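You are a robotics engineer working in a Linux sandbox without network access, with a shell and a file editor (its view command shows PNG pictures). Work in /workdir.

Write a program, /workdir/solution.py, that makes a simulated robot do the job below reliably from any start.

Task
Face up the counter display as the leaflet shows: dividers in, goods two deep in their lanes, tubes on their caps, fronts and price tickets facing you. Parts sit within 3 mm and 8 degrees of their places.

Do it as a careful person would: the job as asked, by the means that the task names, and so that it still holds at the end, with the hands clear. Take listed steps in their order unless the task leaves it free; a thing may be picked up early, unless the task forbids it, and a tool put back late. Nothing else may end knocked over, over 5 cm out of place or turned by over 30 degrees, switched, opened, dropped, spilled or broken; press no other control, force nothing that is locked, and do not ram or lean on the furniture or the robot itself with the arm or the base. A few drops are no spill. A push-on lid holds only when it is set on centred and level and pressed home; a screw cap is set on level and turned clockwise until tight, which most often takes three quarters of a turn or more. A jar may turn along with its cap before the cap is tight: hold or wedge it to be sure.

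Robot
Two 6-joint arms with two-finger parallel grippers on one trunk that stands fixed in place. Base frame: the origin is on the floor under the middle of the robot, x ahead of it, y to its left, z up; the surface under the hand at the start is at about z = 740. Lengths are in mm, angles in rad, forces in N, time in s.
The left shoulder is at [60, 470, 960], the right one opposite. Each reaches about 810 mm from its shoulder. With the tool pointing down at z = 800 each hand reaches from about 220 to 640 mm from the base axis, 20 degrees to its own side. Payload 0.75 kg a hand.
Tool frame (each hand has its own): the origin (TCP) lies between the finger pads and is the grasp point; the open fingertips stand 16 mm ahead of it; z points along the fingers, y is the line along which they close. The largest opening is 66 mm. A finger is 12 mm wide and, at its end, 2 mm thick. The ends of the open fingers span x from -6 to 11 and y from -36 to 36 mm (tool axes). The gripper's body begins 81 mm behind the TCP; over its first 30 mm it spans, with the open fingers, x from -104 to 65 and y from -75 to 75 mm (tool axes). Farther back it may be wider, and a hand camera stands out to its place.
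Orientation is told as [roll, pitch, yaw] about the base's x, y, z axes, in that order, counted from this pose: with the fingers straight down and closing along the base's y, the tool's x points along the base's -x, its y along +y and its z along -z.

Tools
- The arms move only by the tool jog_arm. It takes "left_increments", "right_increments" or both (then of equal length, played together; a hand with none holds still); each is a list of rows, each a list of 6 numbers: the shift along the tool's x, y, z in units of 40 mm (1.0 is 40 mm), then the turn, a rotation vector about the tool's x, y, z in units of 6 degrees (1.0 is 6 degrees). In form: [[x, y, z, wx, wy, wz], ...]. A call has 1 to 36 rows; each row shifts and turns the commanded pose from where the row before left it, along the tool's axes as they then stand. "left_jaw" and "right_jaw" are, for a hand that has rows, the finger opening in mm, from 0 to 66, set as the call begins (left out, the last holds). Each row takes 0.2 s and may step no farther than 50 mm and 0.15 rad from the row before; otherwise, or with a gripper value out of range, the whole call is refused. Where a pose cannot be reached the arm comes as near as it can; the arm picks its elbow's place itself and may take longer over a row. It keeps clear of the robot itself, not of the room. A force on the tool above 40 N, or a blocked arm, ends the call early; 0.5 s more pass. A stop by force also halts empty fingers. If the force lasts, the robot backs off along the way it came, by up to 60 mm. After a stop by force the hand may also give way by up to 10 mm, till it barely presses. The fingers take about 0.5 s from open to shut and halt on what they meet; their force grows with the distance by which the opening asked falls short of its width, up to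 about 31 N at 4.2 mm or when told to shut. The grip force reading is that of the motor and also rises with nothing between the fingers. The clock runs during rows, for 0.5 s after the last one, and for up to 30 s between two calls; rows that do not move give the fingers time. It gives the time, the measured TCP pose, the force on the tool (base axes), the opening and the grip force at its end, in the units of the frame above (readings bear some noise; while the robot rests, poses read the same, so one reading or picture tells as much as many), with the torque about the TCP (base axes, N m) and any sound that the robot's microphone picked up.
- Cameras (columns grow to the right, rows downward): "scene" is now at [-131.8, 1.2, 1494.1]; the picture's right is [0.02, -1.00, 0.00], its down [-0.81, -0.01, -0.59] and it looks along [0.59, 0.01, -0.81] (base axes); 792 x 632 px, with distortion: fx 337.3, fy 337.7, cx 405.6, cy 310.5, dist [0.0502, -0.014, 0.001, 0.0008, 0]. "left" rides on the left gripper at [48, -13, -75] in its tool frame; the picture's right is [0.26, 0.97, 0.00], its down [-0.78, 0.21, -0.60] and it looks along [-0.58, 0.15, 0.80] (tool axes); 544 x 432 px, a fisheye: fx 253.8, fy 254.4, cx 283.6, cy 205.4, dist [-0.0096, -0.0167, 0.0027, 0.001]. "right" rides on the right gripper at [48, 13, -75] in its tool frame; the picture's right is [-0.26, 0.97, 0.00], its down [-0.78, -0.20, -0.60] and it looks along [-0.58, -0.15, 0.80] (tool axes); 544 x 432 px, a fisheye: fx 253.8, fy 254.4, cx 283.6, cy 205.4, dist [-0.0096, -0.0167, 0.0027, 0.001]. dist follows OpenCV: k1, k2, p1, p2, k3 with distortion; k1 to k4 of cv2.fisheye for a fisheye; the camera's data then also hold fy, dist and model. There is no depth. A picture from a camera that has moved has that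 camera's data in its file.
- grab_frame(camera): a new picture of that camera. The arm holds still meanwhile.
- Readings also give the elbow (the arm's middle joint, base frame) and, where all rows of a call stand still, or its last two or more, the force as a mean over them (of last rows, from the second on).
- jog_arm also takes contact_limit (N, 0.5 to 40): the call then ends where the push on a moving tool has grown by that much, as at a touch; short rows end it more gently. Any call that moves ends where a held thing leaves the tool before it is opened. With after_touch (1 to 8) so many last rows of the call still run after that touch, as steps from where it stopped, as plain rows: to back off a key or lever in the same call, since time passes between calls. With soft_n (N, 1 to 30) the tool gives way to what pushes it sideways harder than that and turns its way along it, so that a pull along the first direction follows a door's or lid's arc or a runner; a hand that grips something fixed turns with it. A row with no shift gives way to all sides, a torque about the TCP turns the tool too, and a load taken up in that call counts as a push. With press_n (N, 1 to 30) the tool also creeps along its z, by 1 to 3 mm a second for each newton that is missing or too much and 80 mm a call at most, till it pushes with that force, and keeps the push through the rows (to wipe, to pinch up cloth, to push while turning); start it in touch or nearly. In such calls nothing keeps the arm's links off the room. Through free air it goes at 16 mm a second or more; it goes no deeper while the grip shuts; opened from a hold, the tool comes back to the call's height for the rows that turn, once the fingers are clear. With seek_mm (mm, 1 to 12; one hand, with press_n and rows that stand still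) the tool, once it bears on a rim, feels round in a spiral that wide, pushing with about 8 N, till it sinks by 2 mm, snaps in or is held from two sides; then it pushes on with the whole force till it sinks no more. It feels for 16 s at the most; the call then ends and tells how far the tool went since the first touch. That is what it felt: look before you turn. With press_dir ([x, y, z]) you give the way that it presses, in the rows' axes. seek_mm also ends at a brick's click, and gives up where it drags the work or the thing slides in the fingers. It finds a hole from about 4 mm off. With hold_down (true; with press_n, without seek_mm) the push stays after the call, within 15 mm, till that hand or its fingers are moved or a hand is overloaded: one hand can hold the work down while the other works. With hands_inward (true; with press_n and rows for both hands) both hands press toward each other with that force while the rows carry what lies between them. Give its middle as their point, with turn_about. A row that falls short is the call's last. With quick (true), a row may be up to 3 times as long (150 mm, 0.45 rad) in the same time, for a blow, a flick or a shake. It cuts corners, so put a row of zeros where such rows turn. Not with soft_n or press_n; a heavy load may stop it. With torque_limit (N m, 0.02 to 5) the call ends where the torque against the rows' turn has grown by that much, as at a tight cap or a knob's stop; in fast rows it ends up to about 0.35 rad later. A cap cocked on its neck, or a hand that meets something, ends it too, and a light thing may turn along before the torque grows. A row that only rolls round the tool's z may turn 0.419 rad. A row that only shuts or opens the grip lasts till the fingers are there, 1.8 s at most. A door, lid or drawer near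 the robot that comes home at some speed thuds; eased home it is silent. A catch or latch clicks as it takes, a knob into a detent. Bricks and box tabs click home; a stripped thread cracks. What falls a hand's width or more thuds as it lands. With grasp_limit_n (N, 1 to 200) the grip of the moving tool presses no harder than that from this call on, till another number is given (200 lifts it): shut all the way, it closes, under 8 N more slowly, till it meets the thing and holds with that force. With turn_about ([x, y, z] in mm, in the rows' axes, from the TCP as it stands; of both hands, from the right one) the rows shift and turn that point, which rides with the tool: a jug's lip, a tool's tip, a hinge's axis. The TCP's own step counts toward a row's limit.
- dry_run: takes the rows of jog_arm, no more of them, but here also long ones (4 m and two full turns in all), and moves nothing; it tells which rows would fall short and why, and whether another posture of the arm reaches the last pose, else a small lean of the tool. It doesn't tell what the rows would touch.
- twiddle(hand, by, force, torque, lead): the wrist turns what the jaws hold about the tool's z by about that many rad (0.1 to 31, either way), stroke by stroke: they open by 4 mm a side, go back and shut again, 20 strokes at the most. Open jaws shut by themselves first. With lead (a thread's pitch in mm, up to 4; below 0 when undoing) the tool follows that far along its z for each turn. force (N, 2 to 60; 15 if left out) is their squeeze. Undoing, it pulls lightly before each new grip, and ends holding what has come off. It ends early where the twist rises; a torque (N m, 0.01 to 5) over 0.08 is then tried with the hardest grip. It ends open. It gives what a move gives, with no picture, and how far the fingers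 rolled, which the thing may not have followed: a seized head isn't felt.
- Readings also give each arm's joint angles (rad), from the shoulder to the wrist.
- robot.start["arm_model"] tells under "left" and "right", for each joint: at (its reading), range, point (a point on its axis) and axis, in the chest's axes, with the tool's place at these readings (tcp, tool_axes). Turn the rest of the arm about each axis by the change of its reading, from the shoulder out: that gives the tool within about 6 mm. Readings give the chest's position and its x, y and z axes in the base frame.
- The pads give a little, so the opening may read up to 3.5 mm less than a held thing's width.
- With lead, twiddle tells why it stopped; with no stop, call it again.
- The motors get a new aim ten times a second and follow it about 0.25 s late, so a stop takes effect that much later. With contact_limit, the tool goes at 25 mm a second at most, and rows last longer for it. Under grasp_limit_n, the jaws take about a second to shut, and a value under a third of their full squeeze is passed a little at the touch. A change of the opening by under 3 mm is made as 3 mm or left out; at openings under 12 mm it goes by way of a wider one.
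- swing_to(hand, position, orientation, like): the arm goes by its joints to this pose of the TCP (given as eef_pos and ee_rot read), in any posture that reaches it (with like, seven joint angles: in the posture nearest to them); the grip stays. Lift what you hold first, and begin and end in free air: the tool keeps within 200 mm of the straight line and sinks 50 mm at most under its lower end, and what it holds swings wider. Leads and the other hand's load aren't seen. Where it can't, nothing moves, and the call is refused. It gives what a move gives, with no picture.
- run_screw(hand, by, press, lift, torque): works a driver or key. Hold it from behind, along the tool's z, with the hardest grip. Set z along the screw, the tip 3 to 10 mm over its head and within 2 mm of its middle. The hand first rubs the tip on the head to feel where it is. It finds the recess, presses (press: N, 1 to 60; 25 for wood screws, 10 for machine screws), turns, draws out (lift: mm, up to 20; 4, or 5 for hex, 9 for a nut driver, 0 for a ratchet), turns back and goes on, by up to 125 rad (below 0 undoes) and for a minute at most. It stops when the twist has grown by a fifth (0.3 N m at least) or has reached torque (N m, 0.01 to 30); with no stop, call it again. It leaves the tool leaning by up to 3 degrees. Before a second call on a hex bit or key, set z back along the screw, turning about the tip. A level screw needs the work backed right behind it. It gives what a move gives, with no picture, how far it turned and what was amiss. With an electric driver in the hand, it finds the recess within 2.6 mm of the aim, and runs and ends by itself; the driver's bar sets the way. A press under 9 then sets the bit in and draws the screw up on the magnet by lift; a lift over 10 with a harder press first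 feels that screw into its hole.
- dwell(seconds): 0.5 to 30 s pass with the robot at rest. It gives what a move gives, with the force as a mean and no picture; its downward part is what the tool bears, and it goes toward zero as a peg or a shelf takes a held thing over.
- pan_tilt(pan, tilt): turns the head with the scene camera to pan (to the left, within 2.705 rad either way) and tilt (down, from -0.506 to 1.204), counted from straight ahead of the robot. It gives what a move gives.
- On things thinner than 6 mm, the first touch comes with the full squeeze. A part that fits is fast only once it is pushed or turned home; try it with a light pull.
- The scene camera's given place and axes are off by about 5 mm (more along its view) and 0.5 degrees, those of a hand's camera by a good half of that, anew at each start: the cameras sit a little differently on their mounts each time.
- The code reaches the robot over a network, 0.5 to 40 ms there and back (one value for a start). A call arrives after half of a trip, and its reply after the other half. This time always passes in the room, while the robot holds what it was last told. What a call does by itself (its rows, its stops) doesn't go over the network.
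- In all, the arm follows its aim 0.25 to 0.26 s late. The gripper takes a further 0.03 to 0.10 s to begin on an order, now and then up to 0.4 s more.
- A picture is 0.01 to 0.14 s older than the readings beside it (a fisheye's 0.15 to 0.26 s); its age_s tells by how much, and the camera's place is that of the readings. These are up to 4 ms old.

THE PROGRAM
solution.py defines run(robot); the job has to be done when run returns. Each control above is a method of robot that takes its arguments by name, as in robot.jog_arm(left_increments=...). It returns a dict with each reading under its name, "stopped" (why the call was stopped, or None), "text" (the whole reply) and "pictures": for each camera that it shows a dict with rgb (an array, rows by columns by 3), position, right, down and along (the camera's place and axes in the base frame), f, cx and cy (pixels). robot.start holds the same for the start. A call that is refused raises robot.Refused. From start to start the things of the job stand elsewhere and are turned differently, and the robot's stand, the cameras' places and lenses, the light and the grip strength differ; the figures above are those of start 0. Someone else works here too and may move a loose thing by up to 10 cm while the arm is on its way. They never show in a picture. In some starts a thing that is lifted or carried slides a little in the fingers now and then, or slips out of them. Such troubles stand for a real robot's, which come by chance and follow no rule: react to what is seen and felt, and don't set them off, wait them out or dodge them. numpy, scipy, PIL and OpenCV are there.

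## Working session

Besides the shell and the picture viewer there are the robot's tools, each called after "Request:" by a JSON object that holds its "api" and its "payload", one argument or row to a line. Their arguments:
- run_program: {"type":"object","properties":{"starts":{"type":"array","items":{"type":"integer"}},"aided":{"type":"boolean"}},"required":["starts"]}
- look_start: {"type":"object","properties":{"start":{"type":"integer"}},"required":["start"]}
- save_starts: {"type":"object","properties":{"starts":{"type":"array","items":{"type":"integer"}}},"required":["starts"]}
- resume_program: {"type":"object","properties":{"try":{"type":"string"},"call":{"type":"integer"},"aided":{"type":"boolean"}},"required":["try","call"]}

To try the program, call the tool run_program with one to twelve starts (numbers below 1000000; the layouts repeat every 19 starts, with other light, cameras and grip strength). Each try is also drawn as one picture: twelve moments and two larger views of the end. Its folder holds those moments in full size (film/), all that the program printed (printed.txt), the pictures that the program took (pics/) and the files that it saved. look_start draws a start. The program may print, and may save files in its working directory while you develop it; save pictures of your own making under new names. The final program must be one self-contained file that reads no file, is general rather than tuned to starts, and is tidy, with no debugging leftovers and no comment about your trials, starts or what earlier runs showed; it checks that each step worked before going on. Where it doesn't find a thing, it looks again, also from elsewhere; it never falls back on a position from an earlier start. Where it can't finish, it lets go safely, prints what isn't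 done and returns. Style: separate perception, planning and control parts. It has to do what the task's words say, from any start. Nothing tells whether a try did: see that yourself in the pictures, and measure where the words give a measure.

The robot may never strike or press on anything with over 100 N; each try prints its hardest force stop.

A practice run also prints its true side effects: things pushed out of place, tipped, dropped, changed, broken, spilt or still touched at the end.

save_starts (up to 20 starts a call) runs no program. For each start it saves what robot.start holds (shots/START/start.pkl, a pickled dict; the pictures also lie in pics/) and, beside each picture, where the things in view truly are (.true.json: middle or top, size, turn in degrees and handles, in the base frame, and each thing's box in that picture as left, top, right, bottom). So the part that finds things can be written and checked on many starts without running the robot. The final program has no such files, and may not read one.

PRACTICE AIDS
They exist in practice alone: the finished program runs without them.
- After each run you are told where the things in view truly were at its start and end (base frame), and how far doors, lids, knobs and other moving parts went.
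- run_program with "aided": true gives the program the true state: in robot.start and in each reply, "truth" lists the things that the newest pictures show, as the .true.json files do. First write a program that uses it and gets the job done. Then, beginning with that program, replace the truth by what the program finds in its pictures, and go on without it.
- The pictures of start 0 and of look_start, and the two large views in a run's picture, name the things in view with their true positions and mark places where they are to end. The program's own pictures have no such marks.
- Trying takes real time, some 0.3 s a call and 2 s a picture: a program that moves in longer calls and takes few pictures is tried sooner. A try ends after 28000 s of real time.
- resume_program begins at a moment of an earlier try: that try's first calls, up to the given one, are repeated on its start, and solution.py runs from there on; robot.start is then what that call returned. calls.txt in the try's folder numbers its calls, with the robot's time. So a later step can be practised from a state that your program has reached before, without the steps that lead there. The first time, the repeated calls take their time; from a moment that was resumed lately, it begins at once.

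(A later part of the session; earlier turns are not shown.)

```bash
cd /workdir && cat src/a_geometry.py src/b_models.py src/b_things.py
```

```text
"""Face up the counter display: dividers, back row, front row, price tickets.

Parts of this file: geometry, models, perception, planning, control, the job.
Lengths are in mm, angles in rad; poses are 4 x 4 matrices in the base frame.
"""
import itertools
from contextlib import suppress
from dataclasses import dataclass, replace
from functools import cached_property, lru_cache, partial

import cv2
import numpy as np
from scipy.sparse.csgraph import dijkstra
from scipy.spatial import ConvexHull
from scipy.spatial.transform import Rotation

# ======================================================================
# Geometry
# ======================================================================

DEG = np.pi / 180
UP = np.array([0.0, 0.0, 1.0])
TCP = np.zeros(3)
TOOL_DOWN = np.diag([-1.0, 1.0, -1.0])


def pose(rotation=None, position=(0, 0, 0)):
    rotation = np.eye(3) if rotation is None else rotation
    out = np.zeros(np.broadcast_shapes(np.shape(rotation)[:-2], np.shape(position)[:-1]) + (4, 4))
    out[..., :3, :3], out[..., :3, 3], out[..., 3, 3] = rotation, position, 1
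    return out


def inverse(t):
    back = np.swapaxes(t[..., :3, :3], -1, -2)
    return pose(back, -(back @ t[..., :3, 3:])[..., 0])


def transform(t, points):
    """Points moved by a pose; a stack of poses gives a stack of point lists."""
    shift = t[:3, 3] if t.ndim == 2 else t[..., None, :3, 3]
    return np.asarray(points, float) @ np.swapaxes(t[..., :3, :3], -1, -2) + shift


def shifted(t, offset):
    return pose(t[..., :3, :3], t[..., :3, 3] + offset)


def unit(v):
    v = np.asarray(v, float)
    return v / (np.linalg.norm(v, axis=-1, keepdims=True) + 1e-12)


def turn(vector):
    return cv2.Rodrigues(np.array(vector, float))[0]


def turn_vector(rotation):
    return Rotation.from_matrix(rotation).as_rotvec()


def turn_about(axis, angle):
    i, j = (axis + 1) % 3, (axis + 2) % 3
    out = np.zeros(np.shape(angle) + (3, 3))
    out[..., axis, axis] = 1
    out[..., i, i] = out[..., j, j] = np.cos(angle)
    out[..., j, i] = np.sin(angle)
    out[..., i, j] = -out[..., j, i]
    return out


turn_x, turn_y, turn_z = (partial(turn_about, axis) for axis in range(3))


def nudged(t, step, pivot=None):
    """The pose shifted by step[:3] and turned by step[3:] about a pivot, all in base axes."""
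    pivot = t[:3, 3] if pivot is None else pivot
    rotation = turn(step[3:])
    return pose(rotation @ t[:3, :3], pivot + rotation @ (t[:3, 3] - pivot) + step[:3])


def difference(a, b):
    """The step that nudges pose b onto pose a."""
    return np.r_[a[:3, 3] - b[:3, 3], turn_vector(a[:3, :3] @ b[:3, :3].T)]


def between(a, b, count):
    """Poses along the straight way from a to b, without a itself."""
    step = difference(b, a)
    return np.array([nudged(a, step * k / count) for k in range(1, count + 1)])


def standing(x, y, z, yaw=0.0):
    return pose(turn_z(yaw), np.stack(np.broadcast_arrays(x, y, z), -1))


def yaw_of(t):
    return np.arctan2(t[..., 1, 0] - t[..., 0, 1], t[..., 0, 0] + t[..., 1, 1])


def tilt_of(t):
    return np.arccos(np.clip(t[..., 2, 2], -1, 1))


def wrap(angle, period=2 * np.pi):
    return (angle + period / 2) % period - period / 2


def corners(xs, ys, zs):
    return np.array(list(itertools.product(xs, ys, zs)), float)


class Solid:
    """A convex piece of a model: its corners, face planes, edges and colour."""

    def __init__(self, points, colour=(0, 0, 0), tracked=True):
        self.points = np.asarray(points, float)
        self.colour = colour
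        self.tracked = tracked
        hull = ConvexHull(self.points)
        self.planes = np.unique(np.round(hull.equations, 6), axis=0)
        face, slot = np.nonzero(hull.neighbors > np.arange(len(hull.simplices))[:, None])
        sides = np.stack([hull.equations[face], hull.equations[hull.neighbors[face, slot]]], 1)
        bend = np.sum(sides[:, 0, :3] * sides[:, 1, :3], 1)
        real = bend < 1 - 1e-8
        self.edges = hull.simplices[face[:, None], (slot[:, None] + [1, 2]) % 3][real]
        self.sides = sides[real]
        self.sharp = bend[real] < 0.75

    def outline(self, eye):
        """The edges that bound or crease the solid as seen from a point."""
        facing = self.sides[..., :3] @ eye + self.sides[..., 3] > 0
        return self.edges[(facing[:, 0] != facing[:, 1]) | (self.sharp & facing[:, 0])]

    def surface(self, spacing):
        """Points on the corners, edges and faces, about so far apart."""
        found = [self.points]
        for a, b in self.points[self.edges]:
            found.append(np.linspace(a, b, int(np.linalg.norm(b - a) / spacing) + 2))
        for a, b, c in self.points[ConvexHull(self.points).simplices]:
            count = int(2 * max(np.linalg.norm(b - a), np.linalg.norm(c - a)) / spacing) + 1
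            u, v = np.mgrid[:count + 1, :count + 1].reshape(2, -1, 1) / count
            found.append((a + u * (b - a) + v * (c - a))[(u + v)[:, 0] <= 1])
        found = np.vstack(found)
        _, first = np.unique(np.floor(found / spacing), axis=0, return_index=True)
        return np.vstack([self.points, found[first[first >= len(self.points)]]])


def block(xs, ys, zs, *looks):
    return Solid(corners(xs, ys, zs), *looks)


class Shape:
    """A rigid model: convex solids, outlines printed on them, and a plainer hull for clearance tests.

    A motley shape bears prints that the model leaves out.
    """

    def __init__(self, solids, hull=None, marks=(), motley=False):
        self.solids, self.motley = solids, motley
        self.marks = np.concatenate([np.stack([m[:-1], m[1:]], 1) for m in marks] + [np.zeros((0, 2, 3))])
        self.hull = Shape(hull) if hull else self
        self.planes = np.vstack([s.planes for s in solids])
        self.starts = np.cumsum([0] + [len(s.planes) for s in solids[:-1]])
        self.points = np.vstack([s.points for s in solids])
        self.centre = (self.points.min(0) + self.points.max(0)) / 2
        self.radius = np.linalg.norm(self.points - self.centre, axis=1).max()

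    @cached_property
    def swatches(self):
        """Points strewn evenly over the outside in no order, their normals and colours, and the whole area."""
        rng, count = np.random.default_rng(0), 3000
        faces = [(solid, solid.points[corner], plane[:3]) for solid in self.solids
                 for hull in [ConvexHull(solid.points)] for corner, plane in zip(hull.simplices, hull.equations)]
        areas = np.array([np.linalg.norm(np.cross(b - a, c - a)) / 2 for _, (a, b, c), _ in faces])
        found = []
        for index in rng.choice(len(faces), count, p=areas / areas.sum()):
            solid, triangle, normal = faces[index]
            point = rng.dirichlet(np.ones(3)) @ triangle
            found.append([point, normal, solid.colour(point[None])[0] if callable(solid.colour) else solid.colour])
        found = np.array(found, np.float32)
        found = found[self.distance(found[:, 0] + 0.3 * found[:, 1]) > 0]
        return found[:, 0], found[:, 1], found[:, 2], areas.sum() * len(found) / count

    def distance(self, points):
        """A lower bound of each point's distance from the shape; negative inside."""
        heights = self.planes[:, :3] @ points.reshape(-1, 3).T + self.planes[:, 3:]
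        each = [heights[start:start + len(s.planes)].max(0) for s, start in zip(self.solids, self.starts)]
        return np.min(each, 0).reshape(points.shape[:-1])

    def cast(self, eye, rays):
        """Depth, colour and normal where unit rays from a point first meet the shape."""
        count = len(rays)
        depth, colour, normal = np.full(count, np.inf), np.zeros((count, 3)), np.zeros((count, 3))
        offset = self.centre - eye
        near = np.flatnonzero(offset @ offset - (rays @ offset) ** 2 < self.radius ** 2)
        if not len(near):
            return depth, colour, normal
        slope = (self.planes[:, :3] @ rays[near].T + 1e-9).astype(np.float32)
        height = (self.planes[:, :3] @ eye + self.planes[:, 3]).astype(np.float32)
        reach = -height[:, None] / slope
        entering = np.where(slope < 0, reach, -np.inf)
        leaving = np.where(slope > 0, reach, np.inf)
        for solid, start in zip(self.solids, self.starts):
            rows = slice(start, start + len(solid.planes))
            entry = entering[rows].max(0)
            hit = (entry > 0) & (entry < leaving[rows].min(0)) & (entry < depth[near])
            if hit.any():
                index = near[hit]
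                depth[index] = entry[hit]
                normal[index] = solid.planes[entering[rows][:, hit].argmax(0), :3]
                colour[index] = (solid.colour(eye + rays[index] * depth[index, None])
                                 if callable(solid.colour) else solid.colour)
        return depth, colour, normal


class Cloud:
    """Surface points in small clusters, for quick clearance tests."""

    def __init__(self, points, size=24):
        waiting, clusters = [points], []
        while waiting:
            part = waiting.pop()
            if len(part) <= size:
                clusters.append(np.resize(part, (size, 3)))
            else:
                part = part[np.argsort(part[:, np.ptp(part, axis=0).argmax()])]
                waiting += np.split(part, [size * max(1, round(len(part) / size / 2))])
        self.points = np.array(clusters)
        self.centres = (self.points.min(1) + self.points.max(1)) / 2
        self.radii = np.linalg.norm(self.points - self.centres[:, None], axis=2).max(1)

    def clearance(self, poses, bodies, limit):
        """How far the cloud is from the nearest body at each pose, up to a limit."""
        centres, least = transform(poses, self.centres), np.full(len(poses), float(limit))
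        for body in bodies:
            shape, back = body.shape.hull, inverse(body.pose)
            offset = centres - transform(body.pose, shape.centre)
            at, cluster = np.nonzero(np.sum(offset ** 2, -1) < (shape.radius + self.radii + limit) ** 2)
            near = shape.distance(transform(back, centres[at, cluster])) < self.radii[cluster] + limit
            at, cluster = at[near], cluster[near]
            if len(at):
                np.minimum.at(least, at, shape.distance(transform(back @ poses[at], self.points[cluster])).min(1))
        return least


@dataclass(eq=False)
class Body:
    """A shape at a pose, which is counted from the body that carries it, if one does."""
    shape: Shape
    local: np.ndarray
    carrier: "Body" = None

    @property
    def pose(self):
        return self.local if self.carrier is None else self.carrier.pose @ self.local

    @property
    def centre(self):
        return transform(self.pose, self.shape.centre)

    def nudge(self, step):
        self.local = nudged(self.local, step)

    def hand_over(self, carrier):
        self.local = self.pose if carrier is None else inverse(carrier.pose) @ self.pose
        self.carrier = carrier


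# ======================================================================
# Models: the robot
# ======================================================================

TABLE_Z = 740.0
IMAGE_CIRCLE = 274
WALL_COLOUR = np.array([150.0, 152.0, 148.0])
TABLE_COLOUR = (205, 195, 178)
BLACK = (62, 62, 60)
WIDE_OPEN = 66.0
SIDES = {"left": -1.0, "right": 1.0}


def finger_solids(gap):
    tip = [(7.9, 0, 16), (-1.8, 0, 16), (7.9, 1.9, 16), (-1.8, 1.9, 16),
           (19.6, 5.5, -39.5), (19.7, 23.9, -39.5), (-26.9, 6.6, -57), (-26.9, 24, -57)]
    knuckle = [(x, y, z) for y in (6.5, 27) for x, z in
               [(19, -37), (27, -41), (31, -49), (30, -56), (24, -62), (-22, -60), (-22, -52)]]
    carriage = corners((-22.5, 22), (7, 27), (-73, -57))
    return [Solid((np.array(points) + [0, gap / 2, 0]) * [1, side, 1], BLACK, points is tip)
            for side in (1, -1) for points in (tip, knuckle, carriage)]


@lru_cache(None)
def hand_shape(gap):
    """What a hand's own camera sees of it, in the tool frame."""
    return Shape(finger_solids(gap) + [block((-16, 16), (-75, 75), (-99, -72), BLACK, False)])


def gripper_parts(hand):
    """The corners of all that lies behind the fingers: rail, bracket, camera and motor."""
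    return [np.vstack([corners((-17, 17), (-76, 76), (-99, -73)), corners((-36, 32), (-25, 25), (-101, -82))]),
            [(x, y, z) for y in (-24, 24) for x, z in [(-95, -91), (-113, -122), (-80, -139), (-35, -110), (-35, -132)]],
            corners((30, 66), SIDES[hand] * np.array([1, 25]), (-94, -71)), corners((-36, 22), (-20, 20), (-147, -99))]


@lru_cache(None)
def hand_cloud(hand, gap):
    """The whole gripper, in the tool frame."""
    fingers = [solid.surface(4 if solid.tracked else 9) for solid in finger_solids(gap)]
    return Cloud(np.vstack(fingers + [Solid(part).surface(11) for part in gripper_parts(hand)]))


ROBOT_BASE = Body(Shape([block((-300, 188), (-620, 620), (600, 838)), block((-220, -40), (-90, 90), (838, 1600))]
                        + [block((-40, 135), (y - 75, y + 75), (838, 1000)) for y in (-470, 470)]), pose())

UPPER_ARM, FOREARM, WRIST_TO_TOOL = 305.9, 300.0, 199.7
ELBOW_BEND = np.arctan2(60, 300)
JOINT_LOW = np.array([-2.0, -1.6, ELBOW_BEND + 0.22, -2.95, -1.73, -2.95])
JOINT_HIGH = np.array([2.0, 1.21, 2.85, 2.95, 1.9, 2.95])
JOINT_WEIGHT = np.array([1.5, 1.5, 1.0, 0.4, 0.6, 0.35])
ARM_RADII = np.array([45, 45, 45, 45, 38, 36, 36, 38, 42, 42, 42, 36])


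class Kinematics:
    """One arm's geometry. Every method takes single joint vectors or stacks of them."""

    def __init__(self, hand):
        self.hand, self.side = hand, SIDES[hand]
        self.shoulder = np.array([60.0, -470.0 * self.side, 960.0])

    def links(self, q):
        """The elbow, the wrist, the tool pose and the six joint axes."""
        q = np.asarray(q, float)
        waist = turn_z(self.side * q[..., 0])
        elbow = self.shoulder + (waist @ turn_y(q[..., 1] + ELBOW_BEND))[..., 2] * UPPER_ARM
        forearm = waist @ turn_y(q[..., 1] + q[..., 2]) @ turn_z(self.side * q[..., 3])
        wrist = elbow + forearm[..., 2] * FOREARM
        tool = forearm @ turn_y(q[..., 4]) @ turn_z(self.side * q[..., 5])
        axes = np.stack([self.side * waist[..., 2], waist[..., 1], waist[..., 1],
                         self.side * forearm[..., 2], forearm[..., 1], self.side * tool[..., 2]], -2)
        return elbow, wrist, pose(tool, wrist + tool[..., 2] * WRIST_TO_TOOL), axes

    def tool(self, q):
        return self.links(q)[2]

    def body(self, q):
        """A rough model of the arm in one posture, up to its fingers."""
        elbow, wrist, tool, _ = self.links(q)
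        girth = 34 * np.vstack([corners(*[(-1, 1)] * 3), 1.7 * np.eye(3), -1.7 * np.eye(3)])
        joints = self.shoulder, elbow, wrist, wrist + 30 * tool[:3, 2]
        parts = [np.vstack([a + girth, b + girth]) for a, b in zip(joints, joints[1:])]
        parts += [transform(tool, part) for part in gripper_parts(self.hand)]
        return Body(Shape([Solid(points, BLACK, False) for points in parts], motley=True), pose())
< truncated lines 354-403 >
...ference(goal, start)
        count = 1 + int(max(np.linalg.norm(way[:3]), 200 * np.linalg.norm(way[3:])) / step)
        return self.track(between(start, goal, count), q)


# ======================================================================
# Models: the display and the things that go into it
# ======================================================================
# The display's frame lies on the table under the middle of the ticket rack, x toward the back.
# A thing's frame lies in the middle of its foot, and its front faces -x.

DECK_Z, GROOVE_Z, SLOT_Z = 30.0, 20.0, 18.0
RACK_TOP, RACK_Z = 16.0, 4.0
TICKET_PINCH_Z = 40.0
YAWS = np.arange(24) * 15 * DEG
SLOT_X, GROOVE_X, FRONT_ROW_X, BACK_ROW_X = 81.5, 168.0, 136.8, 193.7
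LANE_Y = (120.0, 40.0, -40.0, -120.0)
GROOVE_Y = (80.0, 0.0, -80.0)
RACK_Y = (127.5, 42.5, -42.5, -127.5)
TABLE_X, TABLE_Y = (-128.0, 620.0), (-650.0, 650.0)


def slotted(xs, half_width, zs, colour, slot_xs, slot_ys, half_length):
    """A plate with a row of slots through it."""
    cuts = sorted([-half_width, half_width] + [y + s * half_length for y in slot_ys for s in (-1, 1)])
    return ([block(ends, (-half_width, half_width), zs, colour) for ends in zip(xs, slot_xs)]
            + [block(slot_xs, ys, zs, colour) for ys in zip(cuts[::2], cuts[1::2])])


def display_shape():
    deck, wall, rack, width = (190, 193, 198), (143, 146, 150), (132, 136, 140), (-165.8, 165.8)
    solids = slotted((106.5, 227.8), 165.8, (0, 29.7), deck, (111.0, 224.0), GROOVE_Y, 9.25)
    solids += slotted((72.2, 106.5), 165.8, (0, 29.7), deck, (77.9, 85.1), LANE_Y, 36.3)
    solids += slotted((-13.9, 13.9), 170.4, (0, 15.9), rack, (-4.5, 4.5), RACK_Y, 37.3)
    solids += [block((109, 226), (-100, 100), (0, 19.6), (157, 161, 167)),
               block((76, 88), (-160, 160), (0, SLOT_Z), (140, 142, 150), False),
               block((-12.2, 12.2), (-192.7, 192.7), (0, 1.5), rack)]
    walls = [block((227.8, 232.7), width, (0, 99.0), wall), block((105.5, 108.25), width, (29.7, 44.9), (188, 203, 213))]
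    walls += [block((108.25, 227.8), (162.3 * side, 165.8 * side), (29.7, 74.2), wall) for side in (-1, 1)]
    for y, ink in zip(LANE_Y, [(286, 172, 124), (120, 138, 202), (295, 300, 300), (135, 183, 148)]):
        solids += [block((227.5, 227.8), (y - 37, y + 37), (74.4, 94.5), ink),
                   block((72.0, 72.2), (y - 37, y + 37), (4.8, 24.8), 0.85 * np.array(ink))]
    hull = [block((72.2, 232.7), width, (0, DECK_Z)), block((-14, 14), (-171, 171), (0, RACK_TOP)),
            block((-13, 13), (-194, 194), (0, 3)), block((165, 191), (-190, 190), (0, 3))]
    return Shape(solids + walls, hull + walls)


DISPLAY = display_shape()
TABLE = Shape([block(TABLE_X, TABLE_Y, (-1, 0), TABLE_COLOUR, False)], [block(TABLE_X, TABLE_Y, (-60, 0))])
CARTONS = Shape([block((462, 620), (side * 255, side * 610), (0, 290), (235, 185, 135), False) for side in (-1, 1)], motley=True)
LEAFLET = Shape([Solid([(x + dx, y, z) for x, z in ((-94, 0), (52, 265)) for dx in (0, 2) for y in (-210, 210)], (300, 300, 297))],
                [Solid([(x, y, z) for x, z in ((-98, 0), (98, 0), (45, 268), (60, 268)) for y in (-213, 213)])], motley=True)


def sunk_depth(point):
    """How deep a point of the display's frame lies under the top of the deck or the rack."""
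    depth = DISPLAY.hull.cast(point + 40 * UP, -UP[None])[0][0]
    return 40 - depth if depth < 38 else 0.0


def rectangle(half_width, low, high):
    return np.array([(-half_width, low), (half_width, low), (half_width, high), (-half_width, high)], float)


def ellipse(half_width, low, high, count=32):
    angle = np.arange(count) * 2 * np.pi / count
    return np.c_[half_width * np.cos(angle), (low + high) / 2 + (high - low) / 2 * np.sin(angle)]


def lotus(half_width, low, high):
    half = np.array([(0, 0.04), (0.4, 0), (0.7, 0.08), (0.9, 0.27), (1, 0.52), (0.68, 0.55), (0.62, 0.86), (0.24, 0.78)])
    return np.vstack([half, [(0, 1)], half[:0:-1] * [-1, 1]]) * [half_width, high - low] + [0, low]


def painter(colour, front, back):
    """A colour function from a ground colour and each face's prints, as (outline in y and z, ink)."""
    sheets = np.full((2, 840, 320, 3), colour, np.float32)
    for sheet, prints in zip(sheets, (front, back)):
        for outline, ink in prints:
            cv2.fillPoly(sheet, [np.rint((outline + [40, 0]) * 4).astype(np.int32)], tuple(map(float, ink)))

    def paint(points):
        column, row = np.clip(np.rint((points[:, 1:] + [40, 0]) * 4), 0, [319, 839]).astype(int).T
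        return sheets[(points[:, 0] > 0).astype(int), row, column]
    return paint


def printed_line(outline, depth):
    """A closed outline in y and z laid on the surface x = depth(y, z)."""
    ends = zip(outline, np.roll(outline, -1, 0))
    flat = np.vstack([np.linspace(a, b, 2 + int(np.linalg.norm(b - a) / 6))[:-1] for a, b in ends] + [outline[:1]])
    return np.c_[np.broadcast_to(depth(*flat.T), len(flat)), flat]


def tube_section(z, width, height):
    """Half the width and half the thickness of a tube at a height."""
    rise = np.clip((z - 24) / (height - 31), 0, 1)
    return 22 + (width / 2 - 22) * rise ** 1.08, 22 - 21 * rise ** 1.85


def tube_shape(width, height, colour, cap, accent, label):
    def rings(levels, count):
        angle = np.arange(count) * 2 * np.pi / count
        wide, thick = tube_section(np.array(levels)[:, None], width, height)
        return np.stack(np.broadcast_arrays(thick * np.cos(angle), wide * np.sin(angle), np.c_[levels]), -1).reshape(-1, 3)

    def depth(y, z):
        wide, thick = tube_section(z, width, height)
        return thick * np.sqrt(np.maximum(1 - (y / wide) ** 2, 0))

    def up(*parts):
        return 24 + (height - 24) * np.array(parts)

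    band = (rectangle(40, 0, *up(0.098)), accent)
    oval, leaf = ellipse(0.345 * width, *up(0.276, 0.746)), lotus(0.106 * (height - 24), *up(0.752, 0.885))
    panel, code = rectangle(width / 3, *up(0.115, 0.905)), rectangle(14, *up(0.15, 0.25))
    rim, name, text = ellipse(0.345 * width + 0.6, *up(0.272, 0.75)), rectangle(18, *up(0.49, 0.56)), rectangle(17, *up(0.29, 0.88))
    paint = painter(colour, [band, (rim, accent), (oval, label), (name, 0.72 * np.array(label)), (leaf, accent)],
                    [band, (panel, label), (text, 0.92 * np.array(label)), (code, (205, 200, 190))])
    crimp = corners((-1.2, 1.2), (-width / 2, width / 2), (height - 7, height))
    solids = [Solid(np.vstack([rings([0.0], 24) * [0.97, 0.97, 1], rings([2.0, 24.0], 24)]), cap),
              Solid(rings(np.linspace(24, height - 7, 8), 24), paint),
              Solid(np.vstack([crimp, corners((-1.2, 1.2), (-20, 20), (height - 40,))]), colour)]
    hull = Solid(np.vstack([rings(np.r_[0, up(0.2, 0.5, 0.75)], 12) * [1.04, 1.01, 1], crimp]))
    marks = [printed_line(outline, lambda y, z: -depth(y, z)) for outline in (oval, leaf)]
    marks += [printed_line(outline, depth) for outline in (panel, code)]
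    return Shape(solids, [hull], marks)


def box_shape():
    leaf, code = lotus(18.5, 68, 93), rectangle(18, 14, 35)
    paint = painter((122, 169, 120), [(leaf, (210, 233, 186))], [(code, (203, 205, 186))])
    marks = [printed_line(leaf, lambda y, z: -22), printed_line(code, lambda y, z: 22)]
    return Shape([block((-22, 22), (-25, 25), (0, 135), paint)], marks=marks)


def divider_shape():
    blade = [(end * (43.5 + 11.5 * np.cos(a)), y, 43.5 + 11.5 * np.sin(a))
             for end in (1, -1) for a in np.linspace(0, np.pi / 2, 5) for y in (-1.9, 1.9)]
    colour = (85, 83, 80)
    return Shape([block((-55, 55), (-7.9, 7.9), (0, 10), colour),
                  Solid(np.vstack([blade, corners((-55, 55), (-1.9, 1.9), (4,))]), colour)])


def ticket_shape(colour):
    screen = rectangle(29, 16, 44)
    return Shape([block((-2.5, 2.5), (-35, 35), (0, 52), painter(colour, [(screen, (200, 198, 182))], []))],
                 marks=[printed_line(screen, lambda y, z: -2.5)])


@dataclass
class Grasp:
    """A tool pose in a thing's frame, with the finger gap around the thing and on it.

    A grasp that steers may be begun at an angle: closing the fingers turns the thing into line.
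    """
    pose: np.ndarray
    gap: float
    width: float
    cost: float
    steers: bool = False


def grasps_at(point, azimuths, tilts, gap, width, cost=0.0, steers=False):
    """Grasps with the fingers closing level; the tool leans toward an azimuth, camera uppermost."""
    return [Grasp(pose(turn_z(a * DEG) @ turn_y(-t * DEG) @ turn_x(np.pi), point), gap, width,
                  cost + (t < 0) * 0.4 + abs(wrap(a, 90)) / 60, steers)
            for a in azimuths for t in tilts]


def tube_grasps(width, height):
    wide, thick = tube_section(92, width, height)
    body = [g for a in range(0, 360, 15) for g in grasps_at(
        (0, 0, 92), (a,), (56, 62, 68, 75, 82), WIDE_OPEN, 2 * np.hypot(wide * np.cos(a * DEG), thick * np.sin(a * DEG)))]
    shallow = [replace(g, pose=g.pose @ pose(None, (0, 0, -8))) for g in grasps_at((0, 0, 76), (0, 180), (62, 74, 86), WIDE_OPEN, 51, 1.5)]
    return (body + shallow + grasps_at((0, 0, height + 1), (90, -90), (-25, -12, 0, 12, 25), 28, 6, 0.5, True)
            + grasps_at((0, 0, height - 6), (90, -90), (38, 50, 62, 74, 86), 28, 6, 1.0, True))


def box_grasps():
    tilts = (-25, -12, 0, 12, 25, 38, 50, 62, 74, 86)
    return [g for z, some, cost in ((116, tilts, 0), (80, tilts[-3:], 1.5)) for g in
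            grasps_at((0, 0, z), (0, 180), some, WIDE_OPEN, 50, cost) + grasps_at((0, 0, z), (90, -90), some, 62, 44, cost + 0.2)]


def divider_grasps():
    return [g for x in (0, -20, 20, -38, 38) for g in grasps_at((x, 0, 47), (0, 180), (-20, 0, 15, 30, 42, 54), 28, 3.8, (x / 30) ** 2)]


def ticket_grasps():
    """Grasps of the top edge with just the fingertips."""
    grasps = [g for y in (0, -18, 18) for tilt in range(-48, 49, 12)
              for g in grasps_at((0, y, TICKET_PINCH_Z), (90, -90), (tilt,), 20, 5, abs(y) / 30 + (tilt / 40) ** 2)]
    return [replace(g, pose=g.pose @ pose(None, (0, 0, -16))) for g in grasps]


@dataclass(eq=False)
class Kind:
    """A sort of thing: its looks, how to take it, its mass in kg and the turn after which it looks the same.

    sides are the rotations in which it comes to lie when it falls over.
    """
    name: str
    shape: Shape
    grasps: list
    mass: float
    sides: tuple = ()
    period: float = 2 * np.pi
    round: bool = False

    @cached_property
    def twins(self):
        """The ways round that only its prints tell apart: two, and for a plain block two more on its head."""
        signs = [(1, 1, 1), (-1, -1, 1), (1, -1, -1), (-1, 1, -1)][:4 if len(self.shape.solids) == 1 else 2]
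        return np.array([pose(np.diag(sign), self.shape.centre - sign * self.shape.centre) for sign in signs])

    @cached_property
    def stances(self):
        """Trial poses on a spot, by twin and yaw: first upright, then lying on each of its sides."""
        rests = [pose(side, -np.r_[(side @ self.shape.centre)[:2], (self.shape.points @ side[2]).min()]) for side in self.sides]
        turns = pose(turn_z(YAWS))
        return [turns[:12] @ self.twins[:2, None]] + [turns[:48 // len(self.twins)] @ rest @ self.twins[:, None] for rest in rests]

    @cached_property
    def cloud(self):
        return Cloud(np.vstack([solid.surface(7) for solid in self.shape.hull.solids]))

    @cached_property
    def tools(self):
        return np.array([grasp.pose for grasp in self.grasps])


def tube(name, width, height, mass, *colours):
    body = Body(tube_shape(width, height, *colours), pose())
    grasps = [g for g in tube_grasps(width, height)
              if min(hand_cloud(hand, g.gap).clearance(g.pose[None], [body], 5)[0] for hand in SIDES) > 3]
    return Kind(f"{name} tube", body.shape, grasps, mass, (turn_y(96 * DEG),), round=True)


DIVIDER = Kind("lane divider", divider_shape(), divider_grasps(), 0.03, period=np.pi)
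GOODS = (tube("orange", 67, 190, 0.1, (276, 150, 78), (105, 115, 93), (105, 125, 98), (284, 264, 228)),
         tube("navy", 70, 200, 0.1, (88, 95, 130), (195, 143, 120), (235, 175, 155), (269, 260, 250)),
         tube("white", 66, 170, 0.1, (282, 282, 266), (123, 100, 78), (140, 180, 120), (246, 262, 229)),
         Kind("green serum box", box_shape(), box_grasps(), 0.1, (turn_y(90 * DEG), turn_x(90 * DEG))))
TICKETS = tuple(Kind(f"{name} price ticket", ticket_shape(colour), ticket_grasps(), 0.02) for name, colour in
                [("orange", (245, 150, 100)), ("blue", (88, 102, 165)), ("white", (255, 255, 250)), ("green", (110, 158, 120))])
STOCK = TICKETS + 2 * (GOODS[0], GOODS[1], GOODS[3]) + 3 * (DIVIDER,) + 2 * (GOODS[2],)


@dataclass(eq=False)
class Place:
    """Where a kind of thing belongs, in which step, from how high it is lowered there and how deep it sinks."""
    name: str
    kind: Kind
    local: np.ndarray
    step: int
    lift: float
    depth: float = 0.0


PLACES = ([Place(f"groove {n}", DIVIDER, standing(GROOVE_X, y, GROOVE_Z), 1, 38, DECK_Z - GROOVE_Z) for n, y in enumerate(GROOVE_Y, 1)]
          + [Place(f"{row} of lane {n}", kind, standing(x, y, DECK_Z), step, 56)
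             for row, x, step in (("back", BACK_ROW_X, 2), ("front", FRONT_ROW_X, 3))
             for n, (kind, y) in enumerate(zip(GOODS, LANE_Y), 1)]
          + [Place(f"slot {n}", kind, standing(SLOT_X, y, SLOT_Z), 4, 30, DECK_Z - SLOT_Z) for n, (kind, y) in enumerate(zip(TICKETS, LANE_Y), 1)])


@dataclass(eq=False)
class Thing(Body):
    """One of the things of the job; place is set once it has been put there.

    A missing thing keeps the pose at which it was last seen. votes is the pictures' evidence for each trial yaw of
    its stance, and facing that for each of its twins; confirmed tells that a hand's camera has seen it well;
    looks counts the pictures taken to make sure of it.
    """
    kind: Kind = None
    place: Place = None
    missing: bool = False
    votes: np.ndarray = None
    facing: np.ndarray = None
    confirmed: bool = False
    looks: int = 0

    @property
    def was_seen(self):
        return self.facing is not None

    @property
    def stance(self):
        """The trial poses of the way in which it stands or lies."""
        return max(self.kind.stances, key=lambda ways: abs(ways[0, 0, 2, :3] @ self.pose[2, :3]))

    @property
    def spot(self):
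        """The point of the ground under its middle."""
        return np.r_[self.centre[:2], transform(self.pose, self.shape.points)[:, 2].min()]

    def turn_from(self, other):
        """By what angle it is turned from another pose, whichever way round."""
        return np.linalg.norm(turn_vector((inverse(other) @ self.pose @ self.kind.twins)[:, :3, :3]), axis=1).min()

    @property
    def is_loose(self):
        """Whether it stands on the bare table, where anyone may move it."""
        return self.place is None and self.carrier is None and not self.missing and self.kind not in TICKETS
```

```bash
cd /workdir && sed -n 80,138p src/b_models.py; cat src/c_vision.py
```

```text
        """A rough model of the arm in one posture, up to its fingers."""
        elbow, wrist, tool, _ = self.links(q)
        girth = 34 * np.vstack([corners(*[(-1, 1)] * 3), 1.7 * np.eye(3), -1.7 * np.eye(3)])
        joints = self.shoulder, elbow, wrist, wrist + 30 * tool[:3, 2]
        parts = [np.vstack([a + girth, b + girth]) for a, b in zip(joints, joints[1:])]
        parts += [transform(tool, part) for part in gripper_parts(self.hand)]
        return Body(Shape([Solid(points, BLACK, False) for points in parts], motley=True), pose())

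    def jacobian(self, q, point=None):
        """Shift of a point on the tool, and turn of the tool, for each joint (6 x 6)."""
        elbow, wrist, tool, axes = self.links(q)
        origins = np.array([self.shoulder, self.shoulder, elbow, wrist, wrist, wrist])
        return np.vstack([np.cross(axes, (tool[:3, 3] if point is None else point) - origins).T, axes.T])

    def torques(self, q, payload=0.0):
        """What the arm's weight and a payload in kg put on each joint, in N m."""
        elbow, wrist, tool, _ = self.links(q)
        masses = [(0.8, 0.3 * self.shoulder + 0.7 * elbow, 2), (0.74, 0.43 * elbow + 0.57 * wrist, 3),
                  (0.96, wrist + 85 * tool[:3, 2], 6), (payload, tool[:3, 3], 6)]
        return sum(-9.81e-3 * kg * self.jacobian(q, at)[2] * (np.arange(6) < joints) for kg, at, joints in masses)

    def solve(self, poses):
        """Joint angles for tool poses, one set for each way of bending the wrist; NaN beyond reach."""
        reach = poses[..., :3, 3] - poses[..., :3, 2] * WRIST_TO_TOOL - self.shoulder
        cosine = (np.sum(reach ** 2, -1) - UPPER_ARM ** 2 - FOREARM ** 2) / (2 * UPPER_ARM * FOREARM)
        bend = np.arccos(np.clip(cosine, -1, 1))
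        azimuth = np.arctan2(reach[..., 1], reach[..., 0])
        lean = (np.arctan2(np.hypot(reach[..., 0], reach[..., 1]), reach[..., 2])
                - np.arctan2(FOREARM * np.sin(bend), UPPER_ARM + FOREARM * np.cos(bend)))
        w = np.swapaxes(turn_z(azimuth) @ turn_y(lean + bend), -1, -2) @ poses[..., :3, :3]
        q = np.stack([np.stack([self.side * azimuth, lean - ELBOW_BEND, bend + ELBOW_BEND,
                                self.side * np.arctan2(way * w[..., 1, 2], way * w[..., 0, 2]),
                                way * np.arccos(np.clip(w[..., 2, 2], -1, 1)),
                                self.side * np.arctan2(way * w[..., 2, 1], -way * w[..., 2, 0])], -1)
                      for way in (1, -1)], -2)
        return np.where(np.abs(cosine)[..., None, None] < 1, q, np.nan)

    @staticmethod
    def slack(q):
        """The distance from the nearest joint limit; negative if beyond it or out of reach."""
        return np.nan_to_num(np.minimum(q - JOINT_LOW, JOINT_HIGH - q).min(-1), nan=-1.0)

    def track(self, poses, q):
        """Joint angles along a row of poses, going on from q; None if the arm cannot follow."""
        path = []
        for options in self.solve(np.asarray(poses)):
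            jump = np.abs(options - q).max(1)
            if not np.min(jump) < 0.7 or self.slack(options[np.argmin(jump)]) < 0:
                return None
            q = options[np.argmin(jump)]
            path.append(q)

    def line(self, q, goal, step=8.0):
        """Joint angles along the straight way of the tool from posture q to a goal pose."""
        start = self.tool(q)
        way = difference(goal, start)
        count = 1 + int(max(np.linalg.norm(way[:3]), 200 * np.linalg.norm(way[3:])) / step)
        return self.track(between(start, goal, count), q)


# ======================================================================
# Perception: cameras and edge tracking
# ======================================================================

MODEL_ERROR = 0.4
OPPONENT = np.array([[1 / 3, 1 / 3, 1 / 3], [1.0, -1.0, 0.0], [0.6, 0.6, -1.2]], np.float32)


class View:
    """A picture with its lens and the pose of its camera."""

    def __init__(self, picture):
        self.rgb = picture["rgb"].astype(np.float32)
        self.fisheye = picture["model"] == "fisheye"
        self.focal = np.array([picture["f"], picture["fy"]])
        self.middle = np.array([picture["cx"], picture["cy"]])
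        self.dist = np.array(picture["dist"], float)
        u, _, vt = np.linalg.svd(np.c_[picture["right"], picture["down"], picture["along"]])
        self.pose = pose(u @ vt, picture["position"])
        self.gain = np.ones(3)

    def distort(self, xy):
        k, r2 = self.dist, np.sum(xy * xy, -1, keepdims=True)
        if self.fisheye:
            return xy * (1 + r2 * (k[0] + r2 * (k[1] + r2 * (k[2] + r2 * k[3]))))
        r2 = np.minimum(r2, 3.0)
        cross = 2 * xy[..., :1] * xy[..., 1:]
        return (xy * (1 + r2 * (k[0] + r2 * (k[1] + r2 * k[4])))
                + cross * k[[2, 3]] + (r2 + 2 * xy * xy) * k[[3, 2]])

    def pixels(self, points, camera=None):
        camera = self.pose if camera is None else camera
        local = (np.asarray(points, float) - camera[:3, 3]) @ camera[:3, :3]
        if self.fisheye:
            r = np.linalg.norm(local[..., :2], axis=-1, keepdims=True) + 1e-9
            xy = local[..., :2] / r * np.arctan2(r, local[..., 2:])
        else:
            xy = local[..., :2] / np.maximum(local[..., 2:], 1.0)
        return self.distort(xy) * self.focal + self.middle

    def rays(self, pixels):
        seen = (np.asarray(pixels, float) - self.middle) / self.focal
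        xy = seen.copy()
        for _ in range(6):
            xy += seen - self.distort(xy)
        if self.fisheye:
            r = np.linalg.norm(xy, axis=-1, keepdims=True) + 1e-9
            local = np.concatenate([xy / r * np.sin(r), np.cos(r)], -1)
        else:
            local = unit(np.concatenate([xy, np.ones_like(xy[..., :1])], -1))
        return local @ self.pose[:3, :3].T

    def on_level(self, pixels, z):
        rays, eye = self.rays(pixels), self.pose[:3, 3]
        return eye + rays * ((z - eye[2]) / np.minimum(rays[..., 2], -1e-3))[..., None]

    def shows(self, pixels, margin=4):
        size = np.array(self.rgb.shape[1::-1]) - 1
        inside = np.all((pixels > margin) & (pixels < size - margin), -1)
        if self.fisheye:
            inside &= np.linalg.norm(pixels - self.middle, axis=-1) < IMAGE_CIRCLE - margin
        return inside

    def sample(self, pixels):
        """Balanced colours at any array of pixel positions."""
        flat = np.asarray(pixels, np.float32).reshape(len(pixels), -1, 2)
        parts = [cv2.remap(self.rgb, flat[i:i + 30000], None, cv2.INTER_LINEAR, borderMode=cv2.BORDER_REPLICATE)
                 for i in range(0, len(flat), 30000)]
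        return np.concatenate(parts).reshape(np.shape(pixels)[:-1] + (3,)) * self.gain.astype(np.float32)

    @cached_property
    def gradients(self):
        smooth = cv2.GaussianBlur(self.rgb, (0, 0), 1.5)
        return np.dstack([cv2.Sobel(smooth, -1, 1, 0), cv2.Sobel(smooth, -1, 0, 1)]) / 2

    def grid(self, step):
        rows, columns = np.mgrid[step // 2:self.rgb.shape[0]:step, step // 2:self.rgb.shape[1]:step]
        return np.stack([columns, rows], -1).astype(float)


def lit(paint, upward):
    """A paint's colour on faces whose normals point so far upward."""
    return paint * (0.6 + 0.4 * np.clip(upward, -0.5, 1))[..., None]


def render(view, bodies, pixels):
    """Depth, expected colour and body index (-1 for none) at a list of pixels."""
    rays, eye = view.rays(pixels), view.pose[:3, 3]
    depth, colour = np.full(len(rays), np.inf), np.tile(WALL_COLOUR, (len(rays), 1))
    owner = np.full(len(rays), -1)
    for index, body in enumerate(bodies):
        rotation = body.pose[:3, :3]
        found, paint, normal = body.shape.cast((eye - body.pose[:3, 3]) @ rotation, rays @ rotation)
        nearer = found < depth
        depth[nearer], colour[nearer], owner[nearer] = found[nearer], lit(paint[nearer], normal[nearer] @ rotation[2]), index
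    return depth, colour, owner


def balance(view, bodies):
    """Set the view's colour gains so that its light surfaces look as the models say."""
    pixels = view.grid(16).reshape(-1, 2)
    pixels = pixels[view.shows(pixels)]
    _, expected, owner = render(view, bodies, pixels)
    view.gain = np.ones(3)
    seen = view.sample(pixels) + 1
    light = (owner >= 0) & (expected.min(1) > 150) & (seen.min(1) > 50)
    if light.sum() > 8:
        view.gain = np.median(expected[light] / seen[light], 0)


@dataclass
class Edges:
    """Points on a body's visible edges, with the colour step expected across each."""
    body: Body
    points: np.ndarray
    pixels: np.ndarray
    normals: np.ndarray
    steps: np.ndarray
    noise: np.ndarray
    found: np.ndarray = None
    weight: np.ndarray = None


def expected_edges(view, body, bodies, only_prints=False):
    """Sample the edges of one body that the view should show, but none with another body's edge close beside it."""
    eye, spacing = transform(inverse(body.pose), view.pose[:3, 3]), 2.5 if only_prints else 5.0
    ends = np.vstack([body.shape.marks] + [s.points[s.outline(eye)] for s in body.shape.solids if s.tracked and not only_prints])
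    length = np.linalg.norm(np.diff(view.pixels(transform(body.pose, ends)), axis=1)[:, 0], axis=1)
    count = np.diff(np.floor(np.cumsum(np.r_[0, np.minimum(length, 700)]) / spacing)).astype(int)
    edge = np.repeat(np.arange(len(ends)), count)
    part = (np.arange(len(edge)) - np.repeat(np.cumsum(count) - count, count) + 0.5) / count[edge]
    run = ends[edge, 1] - ends[edge, 0]
    points = ends[edge, 0] + run * part[:, None]
    pixels = view.pixels(transform(body.pose, points))
    along = unit(view.pixels(transform(body.pose, points + 0.1 * unit(run))) - pixels)
    normals = along[:, ::-1] * [-1, 1]
    index = np.flatnonzero(view.shows(pixels, 6))
    distance = np.linalg.norm(points[index] - eye, axis=1)
    beside = np.clip(3 * view.focal[0] / distance, 2, 7)
    offsets = np.array(np.broadcast_arrays(-1.2, 1.2, -0.05, 0.05, -beside, beside))
    depth, colour, owner = render(view, bodies, (pixels[index] + offsets[..., None] * normals[index]).reshape(-1, 2))
    depth, colour, own = depth.reshape(6, -1), colour.reshape(6, -1, 3) @ OPPONENT.T, owner.reshape(6, -1) == bodies.index(body)
    steps = colour[1] - colour[0]
    crisp = (np.linalg.norm(colour[3] - colour[2], axis=1) > 8) | (edge[index] < len(body.shape.marks))
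    rivalled = (np.linalg.norm(colour[4:] - colour[:2], axis=2) > 18) & ~(own[4:] & own[:2])
    good = (crisp & ~rivalled.any(0) & (depth[2:4].max(0) > distance - 0.8) & (depth[:2].min(0) > distance - 25)
            & (np.linalg.norm(steps, axis=1) > 10))
    index = index[good]
    noise = np.hypot(1.0, MODEL_ERROR * view.focal[0] / distance[good])
    return Edges(body, points[index], pixels[index], normals[index], steps[good], noise)


def edge_response(view, edges, reach):
    """Offsets across the edges, and at each the strength of a colour step of the expected kind."""
    offsets = np.arange(-int(2 * reach) - 3, int(2 * reach) + 4) / 2
    across = edges.pixels[:, None] + offsets[:, None] * edges.normals[:, None]
    along = edges.normals[:, None, ::-1] * [1, -1]
    profile = sum(view.sample(across + t * along) for t in (-2, -1, 0, 1, 2)) @ OPPONENT.T / 5
    step = profile[:, 4:] - profile[:, :-4]
    wanted = np.broadcast_to(edges.steps[:, None], step.shape).copy()
    unsure = np.abs(edges.steps[:, 0]) < 0.5 * np.linalg.norm(edges.steps[:, 1:], axis=1) + 30
    wanted[unsure, :, 0] = np.sign(step[unsure, :, 0]) * np.maximum(np.abs(wanted[unsure, :, 0]), 20)
    return offsets[2:-2], np.maximum(np.sum(step * unit(wanted), -1), 0)


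def match_edges(view, edges, reach):
    """Find for each edge point the likeliest colour step within its reach."""
    if not len(edges.points):
        edges.found, edges.weight = edges.pixels, np.zeros(0)
        return
    offsets, strength = edge_response(view, edges, reach.max())
    inner = strength[:, 1:-1]
    enough = 0.35 * np.linalg.norm(edges.steps, axis=1, keepdims=True) + 6
    peak = (inner >= strength[:, :-2]) & (inner > strength[:, 2:])
    far = np.abs(offsets[1:-1]) / reach[:, None]
    merit = peak * (far <= 1) * np.tanh(inner / enough) * np.exp(-0.5 * far ** 2)
    best, rows = merit.argmax(1) + 1, np.arange(len(merit))
    before, top, after = (strength[rows, best + k] for k in (-1, 0, 1))
    fine = np.clip(0.25 * (after - before) / (2 * top - before - after + 1e-6), -0.25, 0.25)
    edges.found = edges.pixels + (offsets[best] + fine)[:, None] * edges.normals
    edges.weight = (merit.max(1) > 0) * np.clip((top - 4) / enough[:, 0], 0, 1)


def edge_merit(view, pixels, normals, steps):
    """How well edges would lie on real ones, for each of several trial sets of their pixels."""
    at = np.clip(np.rint(pixels), 0, np.array(view.rgb.shape[1::-1]) - 1).astype(int)
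    filters = ((normals[:, :, None] * (unit(steps) @ OPPONENT * view.gain)[:, None, :]).reshape(-1, 6)).astype(np.float32)
    strength = np.einsum("snk,nk->sn", view.gradients[at[..., 1], at[..., 0]], filters)
    size = np.linalg.norm(steps, axis=1)
    return np.clip(strength / (0.4 * size + 10), -0.3, 1) @ np.minimum(size, 60)


def print_evidence(view, body, bodies):
    """How much speaks for a body's prints being where they are expected; negative if they are not there."""
    edges = expected_edges(view, body, bodies, only_prints=True)
    shifts = corners((-1.5, 0, 1.5), (-1.5, 0, 1.5), (0,))[:, None, :2]
    best = edge_merit(view, edges.pixels + shifts, edges.normals, edges.steps).max()
    return best - 0.5 * np.minimum(np.linalg.norm(edges.steps, axis=1), 60).sum()


def best_shift(view, edge_sets, reach):
    """The shift in the picture that lays the expected edges best on real ones."""
    shifts = np.stack(np.meshgrid(*[np.arange(-reach, reach + 1, 2.0)] * 2), -1).reshape(-1, 2)
    parts = [np.vstack([getattr(e, k) for e in edge_sets]) for k in ("pixels", "normals", "steps")]
    pixels, normals, steps = (part[::1 + len(part) // 300] for part in parts)
    merit = edge_merit(view, pixels + shifts[:, None], normals, steps)
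    return shifts[np.argmax(merit * (1 - 0.15 * np.sum(shifts ** 2, 1) / reach ** 2))]


def best_step(view, edges, modes):
    """The mix of some ways to move a body that lays its edges best on real ones, found by ever finer random trials."""
    body, keep, rng = edges.body, slice(None, None, 1 + len(edges.points) // 200), np.random.default_rng(0)
    mixes = rng.uniform(-1, 1, (2500, 6))
    for spread in (0.12, 0.04, 0.0):
        steps = mixes @ modes.T
        poses = pose(Rotation.from_rotvec(steps[:, 3:]).as_matrix() @ body.local[:3, :3], body.local[:3, 3] + steps[:, :3])
        points = transform(body.pose @ inverse(body.local) @ poses, edges.points[keep])
        best = np.argsort(-edge_merit(view, view.pixels(points), edges.normals[keep], edges.steps[keep]))[:20]
        mixes = rng.normal(mixes[best, None], spread, (20, 30, 6)).reshape(-1, 6)
    return steps[best[0]]


@dataclass
class Fit:
    """What an alignment found: its unknowns, their covariance and how well each body fits."""
    x: np.ndarray
    covariance: np.ndarray
    support: dict
    count: dict


def align(sightings, place, covariance, search=0, doubts=(2.0, 1.0, 0.5, 0.2, 0.0)):
    """Fit unknowns x, of mean zero and the given covariance, so that the models' edges lie on the pictures'.

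    sightings: (view, bodies to track, all bodies in that view) for each picture.
    place(x) sets the poses of the views and bodies. Each round looks for edges within so many standard
    deviations as its doubt says. With search, a shift of up to so many pixels is sought first.
    """
    prior, probe = np.linalg.inv(covariance), 1e-3 * np.sqrt(np.diag(covariance))
    x = np.zeros(len(prior))

    def across(values):
        place(values)
        return np.concatenate([np.sum(view.pixels(transform(e.body.pose, e.points)) * e.normals, 1) for view, e in sets])

    for doubt in ((None,) if search else ()) + tuple(doubts):
        place(x)
        sets = [(view, expected_edges(view, body, bodies)) for view, tracked, bodies in sightings for body in tracked]
        ends = np.cumsum([len(e.points) for _, e in sets])[:-1]
        here = across(x)
        slopes = np.stack([(across(x + p * d) - here) / p for p, d in zip(probe, np.eye(len(x)))], 1)
        noise = np.concatenate([e.noise for _, e in sets])
        if doubt is None:
            reach = np.full(len(noise), 10.0)
            for view, _, _ in sightings:
                own = [e for v, e in sets if v is view]
                shift = best_shift(view, own, search)
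                for edges in own:
                    edges.found, edges.weight = edges.pixels + shift, np.ones(len(edges.pixels))
        else:
            reach = 2 * noise + doubt * np.minimum(np.sqrt(np.sum(slopes @ covariance * slopes, 1)), 12)
            for (view, edges), part in zip(sets, np.split(reach, ends)):
                match_edges(view, edges, part)
        weight = np.concatenate([e.weight for _, e in sets])
        error = here - np.concatenate([np.sum(e.found * e.normals, 1) for _, e in sets])
        for width in (0.8, 0.6, 0.45, 0.35, 0.3):
            trust = weight / (1 + (error / (width * reach)) ** 2) ** 2 / (0.6 * reach) ** 2
            information = slopes.T @ (slopes * trust[:, None]) + prior
            step = -np.linalg.solve(information, slopes.T @ (trust * error) + prior @ x)
            x, error = x + step, error + slopes @ step
    place(x)
    support, count = {}, {}
    for (_, edges), good in zip(sets, np.split(weight * (np.abs(error) < 1.2 * noise), ends)):
        support[edges.body] = support.get(edges.body, 0) + good.sum()
        count[edges.body] = count.get(edges.body, 0) + len(good)
    return Fit(x, np.linalg.inv(information), {b: support[b] / max(count[b], 1) for b in count}, count)
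```

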